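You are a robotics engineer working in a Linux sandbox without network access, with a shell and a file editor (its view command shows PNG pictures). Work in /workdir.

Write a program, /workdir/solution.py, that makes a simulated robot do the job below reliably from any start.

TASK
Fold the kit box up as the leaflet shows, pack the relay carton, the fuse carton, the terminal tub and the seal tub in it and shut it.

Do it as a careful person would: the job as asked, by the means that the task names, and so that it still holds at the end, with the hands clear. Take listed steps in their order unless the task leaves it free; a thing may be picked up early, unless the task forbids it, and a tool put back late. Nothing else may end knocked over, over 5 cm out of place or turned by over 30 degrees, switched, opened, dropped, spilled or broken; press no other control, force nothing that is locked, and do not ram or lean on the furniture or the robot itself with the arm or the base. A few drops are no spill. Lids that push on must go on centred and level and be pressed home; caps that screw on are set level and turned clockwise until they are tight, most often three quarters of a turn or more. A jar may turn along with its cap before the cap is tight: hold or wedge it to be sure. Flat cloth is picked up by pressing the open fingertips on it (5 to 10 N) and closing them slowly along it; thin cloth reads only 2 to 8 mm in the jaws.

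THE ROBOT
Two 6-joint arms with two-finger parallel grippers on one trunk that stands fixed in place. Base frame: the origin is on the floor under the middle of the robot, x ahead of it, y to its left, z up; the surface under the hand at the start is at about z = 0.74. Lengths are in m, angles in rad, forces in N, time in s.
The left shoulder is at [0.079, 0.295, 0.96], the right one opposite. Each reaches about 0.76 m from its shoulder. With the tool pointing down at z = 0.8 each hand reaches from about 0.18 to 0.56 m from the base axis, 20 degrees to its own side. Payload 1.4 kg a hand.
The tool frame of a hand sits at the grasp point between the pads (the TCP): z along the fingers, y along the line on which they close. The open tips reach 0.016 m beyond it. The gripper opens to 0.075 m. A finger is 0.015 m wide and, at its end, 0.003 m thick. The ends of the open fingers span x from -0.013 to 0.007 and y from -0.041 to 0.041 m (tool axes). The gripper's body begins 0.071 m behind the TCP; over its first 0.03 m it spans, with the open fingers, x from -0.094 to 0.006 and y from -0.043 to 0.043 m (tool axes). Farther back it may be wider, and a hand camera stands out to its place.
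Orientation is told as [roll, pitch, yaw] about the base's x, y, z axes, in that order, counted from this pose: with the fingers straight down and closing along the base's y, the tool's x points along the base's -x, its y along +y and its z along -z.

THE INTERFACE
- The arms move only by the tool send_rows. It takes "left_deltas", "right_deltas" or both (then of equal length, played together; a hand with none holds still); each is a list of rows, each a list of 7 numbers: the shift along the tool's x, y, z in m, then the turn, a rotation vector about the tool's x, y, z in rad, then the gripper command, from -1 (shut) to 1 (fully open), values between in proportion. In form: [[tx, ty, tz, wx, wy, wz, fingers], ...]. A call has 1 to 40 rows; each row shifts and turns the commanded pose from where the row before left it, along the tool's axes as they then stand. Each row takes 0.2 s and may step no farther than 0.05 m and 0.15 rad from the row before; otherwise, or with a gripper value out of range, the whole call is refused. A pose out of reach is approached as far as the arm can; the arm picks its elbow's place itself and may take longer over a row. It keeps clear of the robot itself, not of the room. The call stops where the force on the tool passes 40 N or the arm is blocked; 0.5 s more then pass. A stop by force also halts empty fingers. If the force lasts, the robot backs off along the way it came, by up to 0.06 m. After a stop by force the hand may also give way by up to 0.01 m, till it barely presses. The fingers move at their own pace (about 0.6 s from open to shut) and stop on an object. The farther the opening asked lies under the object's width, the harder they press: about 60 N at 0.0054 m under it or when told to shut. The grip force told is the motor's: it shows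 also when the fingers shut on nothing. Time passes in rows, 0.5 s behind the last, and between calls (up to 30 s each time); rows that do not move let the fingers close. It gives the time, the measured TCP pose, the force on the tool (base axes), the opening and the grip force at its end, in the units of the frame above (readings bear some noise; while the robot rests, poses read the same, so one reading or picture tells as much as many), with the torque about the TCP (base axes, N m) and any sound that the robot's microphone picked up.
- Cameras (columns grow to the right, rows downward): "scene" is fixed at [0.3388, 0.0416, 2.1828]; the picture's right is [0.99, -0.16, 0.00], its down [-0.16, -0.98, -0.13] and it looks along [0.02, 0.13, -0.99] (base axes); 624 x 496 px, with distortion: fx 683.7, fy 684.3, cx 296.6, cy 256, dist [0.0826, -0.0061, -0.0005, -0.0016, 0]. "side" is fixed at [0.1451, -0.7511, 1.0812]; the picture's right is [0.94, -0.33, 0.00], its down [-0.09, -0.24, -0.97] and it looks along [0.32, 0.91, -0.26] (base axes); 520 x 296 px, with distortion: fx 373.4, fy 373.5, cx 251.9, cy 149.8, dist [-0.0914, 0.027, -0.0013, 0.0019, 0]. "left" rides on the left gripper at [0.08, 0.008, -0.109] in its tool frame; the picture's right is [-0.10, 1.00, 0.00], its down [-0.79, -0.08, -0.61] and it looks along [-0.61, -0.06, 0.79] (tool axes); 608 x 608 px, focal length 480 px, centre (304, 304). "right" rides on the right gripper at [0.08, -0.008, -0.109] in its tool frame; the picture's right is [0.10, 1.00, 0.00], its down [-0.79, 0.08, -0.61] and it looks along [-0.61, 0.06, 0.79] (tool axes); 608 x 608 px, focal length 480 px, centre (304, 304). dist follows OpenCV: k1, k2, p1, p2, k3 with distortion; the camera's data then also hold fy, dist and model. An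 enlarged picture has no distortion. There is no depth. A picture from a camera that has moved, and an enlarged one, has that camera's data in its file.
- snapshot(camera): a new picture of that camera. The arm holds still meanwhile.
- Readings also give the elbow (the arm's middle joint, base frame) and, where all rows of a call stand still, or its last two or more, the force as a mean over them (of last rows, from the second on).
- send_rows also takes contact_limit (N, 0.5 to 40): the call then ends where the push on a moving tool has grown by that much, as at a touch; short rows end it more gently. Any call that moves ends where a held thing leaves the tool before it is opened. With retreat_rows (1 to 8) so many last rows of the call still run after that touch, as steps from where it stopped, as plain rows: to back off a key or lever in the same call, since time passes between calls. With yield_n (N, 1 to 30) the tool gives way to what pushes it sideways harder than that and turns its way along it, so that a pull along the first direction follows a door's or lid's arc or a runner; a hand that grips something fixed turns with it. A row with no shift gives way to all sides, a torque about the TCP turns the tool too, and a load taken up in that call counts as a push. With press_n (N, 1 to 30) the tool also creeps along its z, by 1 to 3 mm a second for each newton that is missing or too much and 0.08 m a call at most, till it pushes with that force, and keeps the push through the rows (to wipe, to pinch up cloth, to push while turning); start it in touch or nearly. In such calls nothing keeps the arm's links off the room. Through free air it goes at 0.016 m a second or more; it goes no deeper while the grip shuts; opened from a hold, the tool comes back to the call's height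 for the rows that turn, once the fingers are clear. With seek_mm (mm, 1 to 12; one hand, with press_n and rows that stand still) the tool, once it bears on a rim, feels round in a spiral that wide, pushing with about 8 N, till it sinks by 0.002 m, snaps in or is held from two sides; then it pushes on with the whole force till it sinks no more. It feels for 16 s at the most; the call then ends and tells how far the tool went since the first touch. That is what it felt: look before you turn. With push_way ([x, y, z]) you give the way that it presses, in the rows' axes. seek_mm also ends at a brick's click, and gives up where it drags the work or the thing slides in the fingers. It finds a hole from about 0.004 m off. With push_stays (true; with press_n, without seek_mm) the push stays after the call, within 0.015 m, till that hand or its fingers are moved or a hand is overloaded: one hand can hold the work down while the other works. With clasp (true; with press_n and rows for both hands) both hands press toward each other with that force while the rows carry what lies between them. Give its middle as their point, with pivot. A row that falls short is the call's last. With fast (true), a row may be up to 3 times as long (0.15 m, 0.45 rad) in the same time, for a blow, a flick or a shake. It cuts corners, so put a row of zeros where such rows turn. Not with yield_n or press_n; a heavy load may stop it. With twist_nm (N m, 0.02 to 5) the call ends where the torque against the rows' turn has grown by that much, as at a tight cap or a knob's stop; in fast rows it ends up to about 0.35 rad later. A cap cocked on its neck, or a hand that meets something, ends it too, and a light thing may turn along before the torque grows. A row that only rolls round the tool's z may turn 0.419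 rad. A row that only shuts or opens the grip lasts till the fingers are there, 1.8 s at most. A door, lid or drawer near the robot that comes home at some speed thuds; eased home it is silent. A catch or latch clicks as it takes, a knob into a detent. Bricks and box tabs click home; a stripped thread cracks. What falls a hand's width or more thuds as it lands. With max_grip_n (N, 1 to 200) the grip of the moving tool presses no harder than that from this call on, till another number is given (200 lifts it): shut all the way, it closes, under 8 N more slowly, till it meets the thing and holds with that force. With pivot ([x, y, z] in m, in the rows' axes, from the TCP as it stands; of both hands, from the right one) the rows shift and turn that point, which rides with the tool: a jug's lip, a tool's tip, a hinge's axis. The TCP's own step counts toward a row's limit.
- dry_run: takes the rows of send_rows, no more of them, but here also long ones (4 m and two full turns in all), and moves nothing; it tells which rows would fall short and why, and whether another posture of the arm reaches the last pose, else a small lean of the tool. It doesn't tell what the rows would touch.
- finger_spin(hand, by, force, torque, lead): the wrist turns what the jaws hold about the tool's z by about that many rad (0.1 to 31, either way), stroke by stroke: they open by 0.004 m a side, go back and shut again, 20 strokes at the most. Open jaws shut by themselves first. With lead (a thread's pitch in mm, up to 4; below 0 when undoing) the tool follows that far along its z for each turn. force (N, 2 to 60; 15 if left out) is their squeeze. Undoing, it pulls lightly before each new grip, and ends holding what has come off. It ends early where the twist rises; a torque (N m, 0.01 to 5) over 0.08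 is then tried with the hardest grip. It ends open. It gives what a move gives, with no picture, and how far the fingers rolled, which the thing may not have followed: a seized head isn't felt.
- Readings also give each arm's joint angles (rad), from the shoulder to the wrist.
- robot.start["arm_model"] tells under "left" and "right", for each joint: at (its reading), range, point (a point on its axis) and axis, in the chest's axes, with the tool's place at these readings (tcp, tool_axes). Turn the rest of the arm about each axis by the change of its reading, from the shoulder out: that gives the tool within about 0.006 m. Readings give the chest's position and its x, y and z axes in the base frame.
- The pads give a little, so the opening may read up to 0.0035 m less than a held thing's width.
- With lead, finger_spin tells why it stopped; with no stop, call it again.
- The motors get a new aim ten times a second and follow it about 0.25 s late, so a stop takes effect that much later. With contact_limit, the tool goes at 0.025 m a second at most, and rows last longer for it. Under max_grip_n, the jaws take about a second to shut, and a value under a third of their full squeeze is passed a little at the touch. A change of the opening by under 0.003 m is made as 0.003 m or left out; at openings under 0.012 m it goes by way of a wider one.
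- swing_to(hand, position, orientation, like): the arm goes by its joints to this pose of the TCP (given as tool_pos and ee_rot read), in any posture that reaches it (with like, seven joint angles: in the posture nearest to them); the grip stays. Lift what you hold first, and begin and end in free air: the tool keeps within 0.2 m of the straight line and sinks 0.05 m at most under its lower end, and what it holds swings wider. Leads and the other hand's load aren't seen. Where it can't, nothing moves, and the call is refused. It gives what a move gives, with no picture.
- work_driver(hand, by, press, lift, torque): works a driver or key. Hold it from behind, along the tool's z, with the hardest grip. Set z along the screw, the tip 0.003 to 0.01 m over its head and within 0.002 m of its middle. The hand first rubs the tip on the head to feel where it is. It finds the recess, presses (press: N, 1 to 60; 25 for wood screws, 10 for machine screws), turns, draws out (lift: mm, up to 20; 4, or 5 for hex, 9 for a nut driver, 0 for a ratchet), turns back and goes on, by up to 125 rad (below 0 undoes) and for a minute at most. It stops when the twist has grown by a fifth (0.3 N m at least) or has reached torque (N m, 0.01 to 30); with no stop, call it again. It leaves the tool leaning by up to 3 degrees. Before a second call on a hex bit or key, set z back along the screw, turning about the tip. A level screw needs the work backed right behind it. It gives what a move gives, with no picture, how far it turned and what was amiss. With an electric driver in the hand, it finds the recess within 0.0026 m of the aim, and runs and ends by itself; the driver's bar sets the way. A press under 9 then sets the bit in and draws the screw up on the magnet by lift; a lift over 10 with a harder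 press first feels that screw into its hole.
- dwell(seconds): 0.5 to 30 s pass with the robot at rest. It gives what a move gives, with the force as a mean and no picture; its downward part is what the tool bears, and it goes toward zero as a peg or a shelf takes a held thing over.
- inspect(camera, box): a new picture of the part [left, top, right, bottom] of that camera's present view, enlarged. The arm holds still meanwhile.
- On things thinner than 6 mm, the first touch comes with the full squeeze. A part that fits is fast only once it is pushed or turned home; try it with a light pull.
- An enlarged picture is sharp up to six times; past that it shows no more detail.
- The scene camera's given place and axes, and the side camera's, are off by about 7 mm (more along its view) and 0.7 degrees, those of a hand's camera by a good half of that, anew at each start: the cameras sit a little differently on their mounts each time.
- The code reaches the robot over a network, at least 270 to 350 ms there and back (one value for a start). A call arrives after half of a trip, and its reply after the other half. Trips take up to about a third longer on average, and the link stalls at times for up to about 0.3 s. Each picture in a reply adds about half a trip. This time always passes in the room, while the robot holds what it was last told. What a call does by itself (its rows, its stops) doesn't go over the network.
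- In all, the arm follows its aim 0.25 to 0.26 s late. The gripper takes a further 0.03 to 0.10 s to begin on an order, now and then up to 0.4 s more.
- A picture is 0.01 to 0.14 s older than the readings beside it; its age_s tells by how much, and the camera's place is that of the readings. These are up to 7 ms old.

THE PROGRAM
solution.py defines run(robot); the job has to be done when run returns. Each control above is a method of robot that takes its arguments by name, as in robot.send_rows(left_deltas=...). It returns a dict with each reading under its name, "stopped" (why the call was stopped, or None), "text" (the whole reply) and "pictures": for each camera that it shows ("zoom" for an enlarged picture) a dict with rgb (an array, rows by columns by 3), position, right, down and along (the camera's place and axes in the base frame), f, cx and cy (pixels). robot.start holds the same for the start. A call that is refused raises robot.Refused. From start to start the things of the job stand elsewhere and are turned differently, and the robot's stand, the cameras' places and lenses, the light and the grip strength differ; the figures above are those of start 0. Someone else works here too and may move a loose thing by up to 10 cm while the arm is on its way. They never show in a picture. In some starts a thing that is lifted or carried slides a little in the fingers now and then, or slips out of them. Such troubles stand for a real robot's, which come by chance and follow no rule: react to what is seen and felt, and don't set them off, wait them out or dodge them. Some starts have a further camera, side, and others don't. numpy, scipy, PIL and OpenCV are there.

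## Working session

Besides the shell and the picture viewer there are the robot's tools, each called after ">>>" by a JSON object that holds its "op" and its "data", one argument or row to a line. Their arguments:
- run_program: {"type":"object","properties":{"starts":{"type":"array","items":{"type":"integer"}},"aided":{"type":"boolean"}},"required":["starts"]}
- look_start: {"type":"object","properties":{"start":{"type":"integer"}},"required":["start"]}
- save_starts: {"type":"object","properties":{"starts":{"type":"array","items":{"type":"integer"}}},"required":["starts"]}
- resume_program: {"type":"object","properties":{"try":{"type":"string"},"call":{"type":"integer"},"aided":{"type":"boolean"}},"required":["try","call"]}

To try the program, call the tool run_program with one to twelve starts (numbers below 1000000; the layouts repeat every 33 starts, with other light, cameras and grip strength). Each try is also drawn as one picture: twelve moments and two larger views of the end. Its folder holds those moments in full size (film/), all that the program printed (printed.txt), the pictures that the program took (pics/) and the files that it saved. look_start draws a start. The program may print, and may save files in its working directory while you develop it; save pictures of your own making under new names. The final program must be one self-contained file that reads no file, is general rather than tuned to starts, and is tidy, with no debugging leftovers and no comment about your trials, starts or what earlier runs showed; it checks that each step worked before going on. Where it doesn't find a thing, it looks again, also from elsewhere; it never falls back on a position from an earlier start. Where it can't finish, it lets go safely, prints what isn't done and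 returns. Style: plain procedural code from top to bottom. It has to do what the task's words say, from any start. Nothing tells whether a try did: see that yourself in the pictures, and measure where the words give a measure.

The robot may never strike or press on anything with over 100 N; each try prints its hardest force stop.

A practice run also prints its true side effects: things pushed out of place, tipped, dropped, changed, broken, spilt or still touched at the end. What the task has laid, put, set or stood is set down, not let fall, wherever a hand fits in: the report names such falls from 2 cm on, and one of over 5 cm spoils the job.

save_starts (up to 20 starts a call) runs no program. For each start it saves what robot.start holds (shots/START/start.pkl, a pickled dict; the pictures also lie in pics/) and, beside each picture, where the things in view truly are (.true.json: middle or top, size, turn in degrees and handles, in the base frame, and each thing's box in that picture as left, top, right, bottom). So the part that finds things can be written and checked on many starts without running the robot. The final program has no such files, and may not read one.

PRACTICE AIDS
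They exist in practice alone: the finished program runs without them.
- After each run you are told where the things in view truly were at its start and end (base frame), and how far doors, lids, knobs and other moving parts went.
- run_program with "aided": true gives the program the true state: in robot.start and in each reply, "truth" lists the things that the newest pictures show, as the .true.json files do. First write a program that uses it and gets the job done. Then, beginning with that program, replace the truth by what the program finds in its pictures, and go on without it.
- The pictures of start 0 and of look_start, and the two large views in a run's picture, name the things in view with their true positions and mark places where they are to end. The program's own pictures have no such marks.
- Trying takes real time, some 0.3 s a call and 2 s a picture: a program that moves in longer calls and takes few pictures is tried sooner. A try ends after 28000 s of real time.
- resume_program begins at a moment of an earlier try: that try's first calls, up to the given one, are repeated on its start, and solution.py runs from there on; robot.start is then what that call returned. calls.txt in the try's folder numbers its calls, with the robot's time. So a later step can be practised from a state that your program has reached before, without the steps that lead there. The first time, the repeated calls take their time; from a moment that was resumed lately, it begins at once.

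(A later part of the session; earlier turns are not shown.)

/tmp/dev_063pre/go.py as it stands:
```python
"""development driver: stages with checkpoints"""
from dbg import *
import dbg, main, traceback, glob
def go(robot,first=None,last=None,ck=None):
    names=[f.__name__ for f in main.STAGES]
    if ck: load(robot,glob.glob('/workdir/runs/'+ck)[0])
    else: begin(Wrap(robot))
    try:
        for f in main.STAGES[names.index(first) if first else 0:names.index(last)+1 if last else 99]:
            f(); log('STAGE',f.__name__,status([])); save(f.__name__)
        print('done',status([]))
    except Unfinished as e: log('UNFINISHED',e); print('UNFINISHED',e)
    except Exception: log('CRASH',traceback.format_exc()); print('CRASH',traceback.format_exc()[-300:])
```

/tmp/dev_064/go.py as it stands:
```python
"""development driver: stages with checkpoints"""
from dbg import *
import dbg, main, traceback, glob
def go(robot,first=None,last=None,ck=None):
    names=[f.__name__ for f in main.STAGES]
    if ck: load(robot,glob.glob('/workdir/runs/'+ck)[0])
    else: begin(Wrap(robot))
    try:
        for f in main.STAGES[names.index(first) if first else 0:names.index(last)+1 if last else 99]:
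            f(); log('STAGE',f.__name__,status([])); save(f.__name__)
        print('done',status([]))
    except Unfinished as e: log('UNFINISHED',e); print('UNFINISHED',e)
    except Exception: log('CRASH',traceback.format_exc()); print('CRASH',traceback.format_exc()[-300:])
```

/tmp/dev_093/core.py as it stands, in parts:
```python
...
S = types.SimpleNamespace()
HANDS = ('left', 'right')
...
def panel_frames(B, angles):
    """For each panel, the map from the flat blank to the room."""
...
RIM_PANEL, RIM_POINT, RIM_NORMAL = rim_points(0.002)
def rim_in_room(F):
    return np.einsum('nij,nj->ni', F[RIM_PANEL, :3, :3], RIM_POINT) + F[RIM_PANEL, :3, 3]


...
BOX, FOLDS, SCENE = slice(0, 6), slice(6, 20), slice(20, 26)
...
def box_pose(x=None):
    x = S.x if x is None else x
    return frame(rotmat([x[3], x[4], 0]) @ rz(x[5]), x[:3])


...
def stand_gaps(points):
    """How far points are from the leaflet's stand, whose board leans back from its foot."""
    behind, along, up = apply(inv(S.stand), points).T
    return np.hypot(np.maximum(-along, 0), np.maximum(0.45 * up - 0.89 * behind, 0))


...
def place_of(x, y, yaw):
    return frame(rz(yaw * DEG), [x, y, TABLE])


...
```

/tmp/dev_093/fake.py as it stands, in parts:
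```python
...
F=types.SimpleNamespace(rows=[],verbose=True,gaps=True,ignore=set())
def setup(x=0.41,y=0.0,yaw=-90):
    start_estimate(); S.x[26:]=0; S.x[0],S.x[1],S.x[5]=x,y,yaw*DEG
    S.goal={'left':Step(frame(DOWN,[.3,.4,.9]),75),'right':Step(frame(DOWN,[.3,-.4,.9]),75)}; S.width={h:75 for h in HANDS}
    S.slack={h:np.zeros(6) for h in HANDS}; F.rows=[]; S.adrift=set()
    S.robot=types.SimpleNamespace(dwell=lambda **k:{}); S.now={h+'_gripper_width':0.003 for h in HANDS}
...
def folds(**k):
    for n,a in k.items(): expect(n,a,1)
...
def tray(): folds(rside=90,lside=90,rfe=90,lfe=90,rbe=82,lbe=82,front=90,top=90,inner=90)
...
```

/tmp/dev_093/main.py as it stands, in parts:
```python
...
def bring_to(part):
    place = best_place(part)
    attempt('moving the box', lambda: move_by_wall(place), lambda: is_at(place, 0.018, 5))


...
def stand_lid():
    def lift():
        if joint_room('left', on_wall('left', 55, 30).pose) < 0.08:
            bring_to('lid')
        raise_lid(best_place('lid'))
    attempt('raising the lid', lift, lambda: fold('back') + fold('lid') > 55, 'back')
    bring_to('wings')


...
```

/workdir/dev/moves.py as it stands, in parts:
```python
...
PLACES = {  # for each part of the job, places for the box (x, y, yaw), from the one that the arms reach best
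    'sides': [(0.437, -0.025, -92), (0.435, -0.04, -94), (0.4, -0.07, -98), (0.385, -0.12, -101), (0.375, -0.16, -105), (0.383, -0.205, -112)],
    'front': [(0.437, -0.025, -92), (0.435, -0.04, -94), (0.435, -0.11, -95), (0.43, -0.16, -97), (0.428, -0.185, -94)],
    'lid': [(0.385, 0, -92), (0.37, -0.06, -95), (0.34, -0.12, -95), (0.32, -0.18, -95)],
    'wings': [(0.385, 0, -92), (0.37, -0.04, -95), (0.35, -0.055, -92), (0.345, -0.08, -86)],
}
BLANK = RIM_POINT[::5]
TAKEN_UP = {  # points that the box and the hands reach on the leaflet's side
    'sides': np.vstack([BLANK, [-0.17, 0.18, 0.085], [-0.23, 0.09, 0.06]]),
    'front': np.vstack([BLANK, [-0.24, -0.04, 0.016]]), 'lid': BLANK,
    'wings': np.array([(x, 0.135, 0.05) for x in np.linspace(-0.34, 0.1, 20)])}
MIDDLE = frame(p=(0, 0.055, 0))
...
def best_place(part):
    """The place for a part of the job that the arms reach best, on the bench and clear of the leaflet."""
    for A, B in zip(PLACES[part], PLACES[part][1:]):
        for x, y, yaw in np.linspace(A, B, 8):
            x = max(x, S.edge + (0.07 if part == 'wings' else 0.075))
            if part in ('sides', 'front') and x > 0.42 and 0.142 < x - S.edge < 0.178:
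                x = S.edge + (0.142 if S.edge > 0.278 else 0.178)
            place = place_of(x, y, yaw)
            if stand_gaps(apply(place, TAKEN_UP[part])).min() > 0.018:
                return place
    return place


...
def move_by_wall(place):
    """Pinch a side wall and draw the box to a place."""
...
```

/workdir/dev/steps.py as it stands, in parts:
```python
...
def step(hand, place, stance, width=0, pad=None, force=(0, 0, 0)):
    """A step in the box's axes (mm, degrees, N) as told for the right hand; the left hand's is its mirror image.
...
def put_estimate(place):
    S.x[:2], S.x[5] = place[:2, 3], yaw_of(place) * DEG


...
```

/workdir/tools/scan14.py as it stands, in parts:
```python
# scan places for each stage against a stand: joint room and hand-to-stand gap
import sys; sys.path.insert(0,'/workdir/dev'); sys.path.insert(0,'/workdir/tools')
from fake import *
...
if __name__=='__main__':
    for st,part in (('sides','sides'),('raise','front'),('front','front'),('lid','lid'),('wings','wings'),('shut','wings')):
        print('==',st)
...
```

```bash
cd /workdir; python - <<'E'
def sub(f,a,b):
    s=open(f).read(); assert s.count(a)==1,(f,a,s.count(a)); open(f,'w').write(s.replace(a,b))
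m='dev/moves.py'
sub(m,"(0.383, -0.205, -112)]","(0.383, -0.214, -112)]")
sub(m,"(0.35, -0.055, -92), (0.345, -0.08, -86)],\n","(0.355, -0.05, -93), (0.33, -0.055, -88)],\n    'shut': [(0.385, 0, -92), (0.37, -0.04, -95), (0.355, -0.05, -93), (0.375, -0.135, -93)],\n")
sub(m,"BLANK = RIM_POINT[::5]\n","BLANK = RIM_POINT[::5]\nBEHIND_LID = np.array([(x, 0.135, 0.05) for x in np.linspace(-0.34, 0.1, 20)])\n")
sub(m,"""'lid': BLANK,
    'wings': np.array([(x, 0.135, 0.05) for x in np.linspace(-0.34, 0.1, 20)])}""","""'lid': BLANK, 'wings': BEHIND_LID, 'shut': BEHIND_LID}""")
sub(m,"(0.07 if part == 'wings' else 0.075)","(0.07 if part in ('wings', 'shut') else 0.075)")
sub('dev/main.py',"""        bring_to('wings')
        for hand""","""        bring_to('shut')
        for hand""")
E
sed -i "s/('shut','wings')/('shut','shut')/" tools/scan14.py; python tools/scan14.py 14 22 15 | grep -v "^==" ; cat > /tmp/s14f.py <<'E'
import sys; sys.path.insert(0,'/workdir/dev'); sys.path.insert(0,'/workdir/tools')
from fake import *
import moves,fitpose
from moves import *
moves.follow=follow
setup(.33,-.055,-88); tray(); folds(back=43,lid=18,rwing=92,lwing=92,flap=70); F.ignore={'rside','lside'}
for h in HANDS: S.goal[h]=step(h,(170,0,85),(-90,0,15))
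move_by_wall(place_of(.375,-.135,-93))
L=fitpose.LAY[14]; S.stand=L['stand']
for pl in np.linspace((.33,-.055,-88),(.375,-.135,-93),6):
    put_estimate(place_of(*pl)); print(1000*stand_gaps(rim_in_room(panel_frames(box_pose(),S.x[FOLDS]))).min())
E
python /tmp/s14f.py; python tools/plantest2.py 4 14 22 4 27; sed -n '/^def make_room/,$p' dev/items.py; sed -n '/^def set_aside/,/^def make_room/p' dev/items.py
```

```text
14 [ 383. -214. -112.] j r:turn_ear 0.11 | stand l:push_side 11 | body r:turn_ear 8 | blank 82
22 [ 382. -131. -102.] j | stand | body r:turn_ear 11 | blank 23
15 [ 389. -106. -100.] j | stand l:turn_ear 17 | body r:turn_ear 20 | blank 60
14 [ 430. -160.  -97.] j | stand l:raise_front 16 | body | blank 23
22 [ 431. -153.  -97.] j | stand | body | blank 19
15 [435. -90. -95.] j | stand | body | blank 21
14 [ 430. -160.  -97.] j | stand | body l:roll_front 19 | blank 23
22 [ 431. -153.  -97.] j | stand | body l:roll_front 19 | blank 19
15 [435. -90. -95.] j | stand | body | blank 21
14 [ 331. -146.  -95.] j | stand | body | blank 23
22 [ 349. -103.  -95.] j | stand | body | blank 18
15 [361. -77. -95.] j | stand | body | blank 22
14 [330. -55. -88.] j | stand | body | blank 0
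22 [359. -47. -94.] j | stand | body | blank 0
15 [359. -47. -94.] j | stand | body | blank 0
14 [ 375. -135.  -93.] j | stand | body | blank 1
22 [359. -47. -94.] j | stand | body l:swing_lid 18 | blank 0
15 [359. -47. -94.] j | stand | body l:swing_lid 18 | blank 0
travel r       j 0.83 r4@0 gap 152 nose/nose@0 x 319 finger z 137 body card 25 finger/rwing@1
take_wall r    j 0.98 r3@0 gap 157 nose/nose@0 x 219 cam z 104 body card 11 body/rwing@0
move_by_wall r j 0.99 r3@0 gap 156 nose/nose@0 x 220 cam z 112 body card 12 finger/rwing@0
shift_box r    j 0.98 r3@0 gap 187 nose/nose@0 x 233 cam z 112 body card 12 finger/rwing@0
move_by_wall r j 1.01 r3@0 gap 255 nose/nose@0 x 256 cam z 105 body card 8 finger/rwing@0
move_by_wall r j 0.84 r4@0 gap 252 nose/nose@0 x 354 body z 126 body card 20 finger/rwing@0
9.152307503590698
0.7998489798079329
0.0
6.343551732677907
23.27262583968614
40.23239021058664
4 5/5sj0.74 0s
4 5/5sj0.77 0s
4 5/5sj0.74 0s
4 5/5sj0.71 0s
14 5/5sj0.33 0s
14 5/5sj0.69 0s
14 5/5sj0.25 0s
14 5/5sj0.27 0s
22 6/6sj0.71 0s
22 6/6sj0.74 0s
22 6/6sj0.68 0s
22 6/6sj0.74 0s
27 10/10sj0.29 0s
27 11/11sj0.26 0s
27 10/10sj0.27 0s
27 11/11sj0.24 0s
def make_room(places):
    """Set aside the things that are in the way at these places of the box."""
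    withdraw(*HANDS)
    for _ in range(12):
        blocking = [name for name in ITEMS if in_the_way(find_item(name).centre, places)]
        if not blocking:
            return
        name = min(blocking, key=lambda n: np.linalg.norm(S.items[n].centre - SHOULDER[own_hand(n)]))
        set_aside(name, [own_hand(name), OTHER[own_hand(name)]], places)
    raise Unfinished('the bench could not be cleared')


def packed(name):
    x, y, _ = apply(inv(box_place()), S.items[name].centre) / MM
    return abs(x) < 70 and abs(y) < 48


def pack(name):
    """Set a thing in the box with the hand on its side; if it lies awkwardly for that, only bring it nearer."""
    hand = 'left' if apply(inv(box_place()), S.items[name].centre)[0] < 0 else 'right'
    grasp = choose_grasp(name, [hand], True)
    core.trace(str(grasp))  #dev
    if not grasp:
        return set_aside(name, [hand], [box_place()])
    if pick(name, grasp):
        level = grasp._replace(roll=0)
        yaw = S.x[5] + ((180 if hand == 'left' else 0) - grasp.turn) * DEG
        beside, spot = (at(*p, 0, np.eye(3))[:3, 3] for p in ((SIGN[hand] * 150, 0), ITEMS[name].spot))
        travel(hand, on_item(grasp, *S.items[name][:2], 0, 0.045), on_item(level, beside, yaw, 0, 0.045),
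               on_item(level, beside, yaw, 0, 0.055), on_item(level, spot, yaw, 0, 0.055), speed=0.12)
        if holding(grasp) and look(hand):
            put(name, level, at(*ITEMS[name].spot, 0, np.eye(3))[:3, 3], yaw, CARD)
        elif holding(grasp):
            follow({hand: [on_item(level, beside, yaw, 0, 0.055)]})
            put(name, level, beside, yaw, 0)
    set_grip(hand, 60, max_grip_n=200) if S.width[hand] == 0 else None
    withdraw(hand)
def set_aside(name, hands, places):
    """Set a thing on a free spot of the bench, within easy reach and clear of these places of the box."""
    grasp = choose_grasp(name, hands, False)
    if not grasp:
        raise Unfinished('the %s is out of reach' % name)
    hand, centre, near = grasp.hand, S.items[name].centre, obstacles(name)
    level = grasp._replace(roll=0)
    parking = parking_spot(name, level, places, free_spots('scene', take('scene')))
    for y in (0.38, 0.5):
        parking = parking or parking_spot(name, level, places, free_spots(hand, look_out(hand, [0.4, -SIGN[hand] * y, TABLE])))
    if not parking:
        raise Unfinished('there is no room for the %s' % name)
    spot, turned = parking
    core.trace('aside %s %s to %s' % (name, grasp, spot))  #dev
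    if pick(name, grasp):
        crowded = near.query(np.linspace(centre, spot, 30))[0].min() < 0.045
        height = 0.045 if crowded else 0.02
        travel(hand, on_item(grasp, *S.items[name][:2], 0, height), on_item(level, spot, turned, 0, height), speed=0.12)
        if holding(grasp):
            put(name, level, spot, turned, 0)
    set_grip(hand, 60, max_grip_n=200) if S.width[hand] == 0 else None
    withdraw(hand)


def make_room(places):
```

```bash
cd /workdir; ls; ls dev tools; cat solution.py | head -20; wc -l dev/*.py; ls runs | tail -5
```

```text
dev
pics
runs
shots
solution.py
start0
tools
view
dev:
__pycache__
box.py
clash.py
core.py
dbg.py
exp.py
fake.py
go.py
items.py
kin.py
main.py
moves.py
sol_090.txt
sol_093.txt
steps.py

tools:
build.py
casts.py
col.py
evshow.py
evtest.py
fitpose.py
flapsearch.py
fric.py
fric2.py
geo.py
hid.py
holder.py
holdsearch.py
itemchk.py
itemcrops.py
itemtest.py
kfit.py
kinfit.py
lagshow.py
last.sh
lg.sh
meet.py
mont.py
plan2.py
plans.py
plantest.py
plantest2.py
pnp.py
posemap.py
probes.py
prof.py
reachmap.py
record.py
rect.py
refit.py
reh.py
rehall.py
relook.py
scan14.py
seg.sh
sheet.py
startchk.py
stretch.py
sum.sh
surveytest.py
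tips.py
unused.py
wing150.py
wingsearch.py
import sys; sys.path.insert(0,'/workdir/dev')
from go import *
def run(robot): go(robot)
    83 dev/box.py
    29 dev/clash.py
   971 dev/core.py
   120 dev/dbg.py
    23 dev/exp.py
    78 dev/fake.py
    25 dev/go.py
   275 dev/items.py
    48 dev/kin.py
   138 dev/main.py
   230 dev/moves.py
   578 dev/steps.py
  2598 total
093_start154
093_start159
093_start160
093_start162
093_start164
```

```bash
cd /workdir; cat dev/moves.py
```

```text
import core
from core import *
from steps import *
from items import *

# ---------------------------------------------------------------- bringing the box where the arms can work on it

VIEWS = [  # place of the fingertips (mm) and stance from which a hand's camera looks at the blank
    ((60, 30, 130), (-60, -30, 15)), ((60, 40, 90), (-100, 0, 25)), ((60, 10, 110), (-10, -90, 10)),
    ((100, 20, 50), (-80, 0, 35)), ((40, 60, 60), (-50, -60, 15))]
PLACES = {  # for each part of the job, places for the box (x, y, yaw), from the one that the arms reach best
    'sides': [(0.437, -0.025, -92), (0.435, -0.04, -94), (0.4, -0.07, -98), (0.385, -0.12, -101), (0.375, -0.16, -105), (0.383, -0.214, -112)],
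    'front': [(0.437, -0.025, -92), (0.435, -0.04, -94), (0.435, -0.11, -95), (0.43, -0.16, -97), (0.428, -0.185, -94)],
    'lid': [(0.385, 0, -92), (0.37, -0.06, -95), (0.34, -0.12, -95), (0.32, -0.18, -95)],
    'wings': [(0.385, 0, -92), (0.37, -0.04, -95), (0.355, -0.05, -93), (0.33, -0.055, -88)],
    'shut': [(0.385, 0, -92), (0.37, -0.04, -95), (0.355, -0.05, -93), (0.375, -0.135, -93)],
}
BLANK = RIM_POINT[::5]
BEHIND_LID = np.array([(x, 0.135, 0.05) for x in np.linspace(-0.34, 0.1, 20)])
TAKEN_UP = {  # points that the box and the hands reach on the leaflet's side
    'sides': np.vstack([BLANK, [-0.17, 0.18, 0.085], [-0.23, 0.09, 0.06]]),
    'front': np.vstack([BLANK, [-0.24, -0.04, 0.016]]), 'lid': BLANK, 'wings': BEHIND_LID, 'shut': BEHIND_LID}
MIDDLE = frame(p=(0, 0.055, 0))
GRIPS = [  # two points of the blank's edge (mm) with their outward bearings, and the force that squeezes them
    (((129.3, 45), 0), ((-129.3, 45), 180), 7), (((129.3, 50), 0), ((-129.3, -25), 180), 7),
    (((129.3, -25), 0), ((-129.3, 50), 180), 7), (((0, 267.3), 90), ((0, -156.2), -90), 5),
    (((50, 267.3), 90), ((-48, -159.2), -90), 5), (((-50, 267.3), 90), ((48, -159.2), -90), 5)]
TURNING_SPOTS = [(0.41, -0.03), (0.41, -0.12), (0.45, -0.06)]
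Hold = collections.namedtuple('Hold', 'point outward along tilt')


def calibrate(hand, count):
    """Look at the flat blank from several sides, to learn where the hand and its camera truly are."""
    middle = box_place() @ MIDDLE
    upright = place_of(min(middle[0, 3] - 0.055, 0.43), np.clip(middle[1, 3], -0.2, 0.2), -90)
    seen = 0
    for k, (place, stance) in enumerate(VIEWS * 2):
        M = upright @ inv(box_place()) @ step(hand, place, stance).pose
        while joint_room(hand, M) < 0.25 and np.linalg.norm((M[:3, 3] - SHOULDER[hand])[:2]) > 0.33:
            M = shifted(M, 0.01 * unit((SHOULDER[hand] - M[:3, 3]) * [1, 1, 0]))
        while stand_gaps(hand_points(M, 75)).min() < 0.05:
            M = shifted(M, [-0.01, 0, 0])
        if joint_room(hand, M) < 0.1 or room_gap(hand_points(M, 75)) < 0.03:
            continue
        travel(hand, Step(M, 75), speed=0.22)
        if not S.calibrated[hand]:
            absorb_fingertips(hand, take(hand))
        if look(hand):
            seen, S.calibrated[hand] = seen + 1, S.calibrated[hand] or seen > 0
        elif k % 2:
            withdraw(hand)
            locate()
        if seen == count:
            return withdraw(hand)
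    raise Unfinished("the %s hand's camera could not make out the blank" % hand)


def locate(*doubtful, earlier=None):
    """Find the box from above and read these folds afresh; if need be, search the bench for it, also as folded earlier."""
    box_may_have_moved(0.006, 0.04)
    if look('scene', *doubtful):
        return
    withdraw(*HANDS)
    x, P = S.x.copy(), S.P.copy()
    for turn in (30, 60, 180):
        for folds in [x[FOLDS]] if earlier is None else [x[FOLDS], earlier]:
            S.x, S.P = x.copy(), P.copy()
            S.x[FOLDS] = folds
            search_box(turn)
            if look('scene', *doubtful):
                return
    raise Unfinished('the box could not be made out')


def outline_gap(B):
    """How far the flat blank would be from the leaflet's stand at this place."""
    return stand_gaps(apply(B, BLANK)).min()


def best_place(part):
    """The place for a part of the job that the arms reach best, on the bench and clear of the leaflet."""
    for A, B in zip(PLACES[part], PLACES[part][1:]):
        for x, y, yaw in np.linspace(A, B, 8):
            x = max(x, S.edge + (0.07 if part in ('wings', 'shut') else 0.075))
            if part in ('sides', 'front') and x > 0.42 and 0.142 < x - S.edge < 0.178:
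                x = S.edge + (0.142 if S.edge > 0.278 else 0.178)
            place = place_of(x, y, yaw)
            if stand_gaps(apply(place, TAKEN_UP[part])).min() > 0.018:
                return place
    return place


def is_at(place, far=0.012, angle=4):
    return all(np.less(apart(box_place(), place), (far, angle * DEG)))


def way_through(*corners):
    """Places of the flat blank as its middle goes through these corners (x, y, yaw), giving way to the leaflet's stand."""
    way, least = [box_place()], min(0.015, outline_gap(box_place()))
    for A, B in zip(corners, corners[1:]):
        count = int(max(np.linalg.norm(np.subtract(A, B)[:2]) / 0.015, abs(A[2] - B[2]) / 6)) + 1
        for corner in np.linspace(A, B, count + 1)[1:]:
            M = place_of(*corner) @ inv(MIDDLE)
            while outline_gap(M) < least:
                M = shifted(M, S.stand[:3, :3] @ [-0.002, -0.003, 0])
            way.append(M)
    return way


def on_edge(hold, out=0, z=0, force=(0, 0, 0)):
    """The outer finger's pad at a point of the blank's edge."""
    outward, aside = (np.array([cos(b), sin(b), 0]) for b in (hold.outward, hold.along))
    lean = 11 * outward + hold.tilt * aside
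    stance = hold.along, np.arctan2(lean[1], lean[0]) / DEG, np.linalg.norm(lean)
    return step('right', np.r_[hold.point, z + 6 * sin(hold.tilt)] + out * outward, stance, 36, hold.outward, force)


def longest_hold(hand, point, outward, way):
    """For how many places of a way a hand can keep its pad on this point of the edge, and how it holds it then."""
    along = min((outward - 90, outward + 90), key=lambda b: cos(b + yaw_of(way[0])))
    best = 0, None
    for hold in (Hold(point, outward, along, tilt) for tilt in (0, 14, 28)):
        held, count = inv(box_place()) @ on_edge(hold).pose, 0
        for B in way:
            if joint_room(hand, shifted(B @ held, 0.03 * UP)) < 0.15 or room_gap(hand_points(B @ held, 36)) < 0.02:
                break
            count += 1
        if count > best[0] and apply(way[0], np.r_[point, 0] * MM)[0] > S.edge + 0.02:
            best = count, hold
    return best


def best_grip(way):
    """The holds with which the two hands get farthest along a way: how many places, the holds and the squeeze."""
    best = 1, None, 0
    for one, other, squeeze in GRIPS:
        for edges in ((one, other), (other, one)):
            count, holds = len(way), {}
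            for hand, edge in zip(HANDS, edges):
                if count > best[0]:
                    count, holds[hand] = longest_hold(hand, *edge, way[:count])
            if count > best[0]:
                best = count, holds, squeeze
    return best


def carries_needed(way):
    count = best_grip(way)[0]
    return np.inf if count == 1 else 1 if count == len(way) else 1 + carries_needed(way[count - 1:])


def way_to(place):
    """The way to a place that takes the fewest carries: straight there, or with the blank turned about where there is room."""
    A, B = ((*(M @ MIDDLE)[:2, 3], yaw_of(M)) for M in (box_place(), place))
    turn = wrap((B[2] - A[2]) * DEG) / DEG
    options = []
    for yaw in A[2] + np.array([turn, turn - 360 * np.sign(turn)][:1 + (abs(turn) > 120)]):
        for corners in [[]] + [[(x, y, A[2]), (x, y, yaw)] for x, y in TURNING_SPOTS if x > S.edge + 0.08]:
            way = way_through(A, *corners, (*B[:2], yaw))
            options.append((carries_needed(way) + len(way) / 25, way))
            if options[0][0] < 3:
                return way
    cost, way = min(options, key=lambda option: option[0])
    if np.isinf(cost):
        raise Unfinished('the blank could not be brought within reach')
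    return way


def carry_blank(way):
    """Squeeze the flat blank between a finger of each hand and carry it along a way as far as they can."""
    count, holds, squeeze = best_grip(way)
    core.trace('carry %d of %d %s' % (count, len(way), list(map(tuple, holds.values()))))  #dev

    def both(*steps):
        paths = {}
        for hand in HANDS:
            inward = unit(np.r_[np.subtract(holds[OTHER[hand]].point, holds[hand].point), 0])
            paths[hand] = [on_edge(holds[hand], out, z, push * inward - down * UP) for out, z, push, down in steps]
        return paths
    for hand in HANDS:
        travel(hand, *both((10, 55, 0, 0), (10, 30, 0, 0))[hand])
        look_before(hand)
    follow(both((5, 12, 0, 0), (4, 6, 0, 0)), 0.05)
    settle(HANDS, 0.0015, 2)
    follow(both((4, 0, 0, 0), (4, 0, 0, 5)), 0.03)
    follow(both((4, 0, squeeze / 2, 5), (3, 0, squeeze, 5), (2, 0, squeeze, 2)), 0.02, rest=2)
    if max(map(astray, HANDS)) < 0.025:
        paths = both((0, 0, squeeze, 0), (0, 10, squeeze, 0))
        for B in way[1:count]:
            put_estimate(B)
            for hand, path in both((0, 10, squeeze, 0)).items():
                paths[hand] += path
        follow(paths, 0.05, 0.25)
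    if max(map(astray, HANDS)) < 0.025:
        settle(HANDS, 0.004, 2)
        follow(both((0, 1, squeeze, 0), (0, 1, 0, 0), (10, 2, 0, 0)), 0.04)
    follow(both((12, 45, 0, 0)))
    box_may_have_moved(0.01, 0.06)


def lay_out():
    """Bring the flat blank to its place for folding, with the other things out of the way."""
    for _ in range(12):
        places = [best_place(part) for part in PLACES]
        there = is_at(places[0])
        way = [box_place()] if there else way_to(places[0])
        make_room(way + places)
        locate()
        if not is_at(way[0]):
            continue
        if there:
            return
        try:
            carry_blank(way)
        except Lost:
            release(*HANDS)
        withdraw(*HANDS)
        locate()
    raise Unfinished('the blank could not be brought within reach')


def move_by_wall(place):
    """Pinch a side wall and draw the box to a place."""
    hand = 'right' if min(S.x[1], place[1, 3]) < -0.03 else 'left'
    take_wall(hand)
    follow({hand: [on_wall(hand, 30, 0)]}, 0.05)
    shift_box(hand, place)
    follow({hand: [on_wall(hand, 23, 0)]}, 0.05)
    set_grip(hand, 30)
    follow({hand: [on_wall(hand, 85, 30)]})
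```

```bash
cd /workdir; cat dev/main.py
```

```text
import core
from core import *
from steps import *
from items import *
from moves import *

# ---------------------------------------------------------------- the job


def attempt(what, action, done, *doubtful):
    """Do a step, and again if need be, until the box is seen to be as it should."""
    for _ in range(3):
        if done():
            return
        core.trace('BEGIN ' + what)  #dev
        earlier = S.x[FOLDS].copy()
        try:
            action()
        except Lost:
            core.trace('LOST')  #dev
            release(*HANDS)
        for hand in HANDS:
            stand_by(hand)
        locate(*doubtful, earlier=earlier)
    if not done():
        raise Unfinished(what + ' did not work')


def bring_to(part):
    place = best_place(part)
    attempt('moving the box', lambda: move_by_wall(place), lambda: is_at(place, 0.018, 5))


def look_round():
    withdraw(*HANDS)
    survey(take('scene'))
    search_box(180)
    locate()
    for hand in HANDS:
        calibrate(hand, 4)
    locate()
    survey(take('scene'))


def make_ready():
    lay_out()
    for hand in HANDS:
        calibrate(hand, 3)
    for hand in HANDS:
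        stand_by(hand)


def fold_sides():
    for hand in ('right', 'left'):
        side = hand[0] + 'side'
        attempt('raising the %s wall' % hand, lambda: raise_side(hand), lambda: fold(side) > 76, side)
    for hand in HANDS:
        attempt('turning the %s ears in' % hand, lambda: turn_ears(hand), lambda: min(fold(hand[0] + 'fe'), fold(hand[0] + 'be')) > 72)


def close_front():
    def lift_and_roll():
        bring_to('front')
        attempt('raising the front wall', raise_front, lambda: fold('front') > 17)
        bring_to('front')
        fold_front()
    attempt('rolling the front wall', lift_and_roll, lambda: 'click' in S.heard and fold('front') > 80, 'front', 'top', 'inner')


def stand_lid():
    def lift():
        if joint_room('left', on_wall('left', 55, 30).pose) < 0.08:
            bring_to('lid')
        raise_lid(best_place('lid'))
    attempt('raising the lid', lift, lambda: fold('back') + fold('lid') > 55, 'back')
    bring_to('wings')


def fold_lid():
    attempt('folding the wings and the flap', fold_wings_and_flap, lambda: fold('flap') > 40, 'rwing', 'lwing', 'flap')


def pack_all():
    withdraw(*HANDS)
    for _ in range(14):
        locate()
        missing = [name for name in ITEMS if not (find_item(name) and packed(name))]
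        if not missing:
            return
        pack(missing[0])
    raise Unfinished('the %s could not be packed' % ' and the '.join(missing))


def close_box():
    def shut():
        if fold('back') + fold('lid') > 160:
            return press_lid()
        bring_to('shut')
        for hand in HANDS:
            stand_by(hand)
        spread_walls()
        if swing_lid():
            tuck_flap()
    attempt('shutting the lid', shut, lambda: fold('back') + fold('lid') > 174, 'lid', 'rwing', 'lwing')
    withdraw(*HANDS)


STAGES = [
    ('finding the blank', look_round), ('laying it out', make_ready), ('folding the sides and the ears', fold_sides),
    ('locking the front wall', close_front), ('raising the lid', stand_lid), ('folding the wings and the flap', fold_lid),
    ('packing the box', pack_all), ('shutting the box', close_box)]


def carry_out(stage):
    """Do a stage; where a hand runs into something, let go, find the box again and take the stage up once more."""
    for _ in range(2):
        try:
            return stage()
        except Lost:
            core.trace('LOST STAGE')  #dev
            release(*HANDS)
            withdraw(*HANDS)
            locate()
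    stage()


def run(robot):
    begin(robot)
    for k, (_, stage) in enumerate(STAGES):
        try:
            carry_out(stage)
        except (Unfinished, Lost, robot.Refused) as trouble:
            print('Stopped: %s. Not done: %s.' % (trouble, ', '.join(what for what, _ in STAGES[k:])))
            with contextlib.suppress(Lost, robot.Refused):
                release(*HANDS)
                withdraw(*HANDS)
            return
    print('The box is folded, packed and shut.')
```

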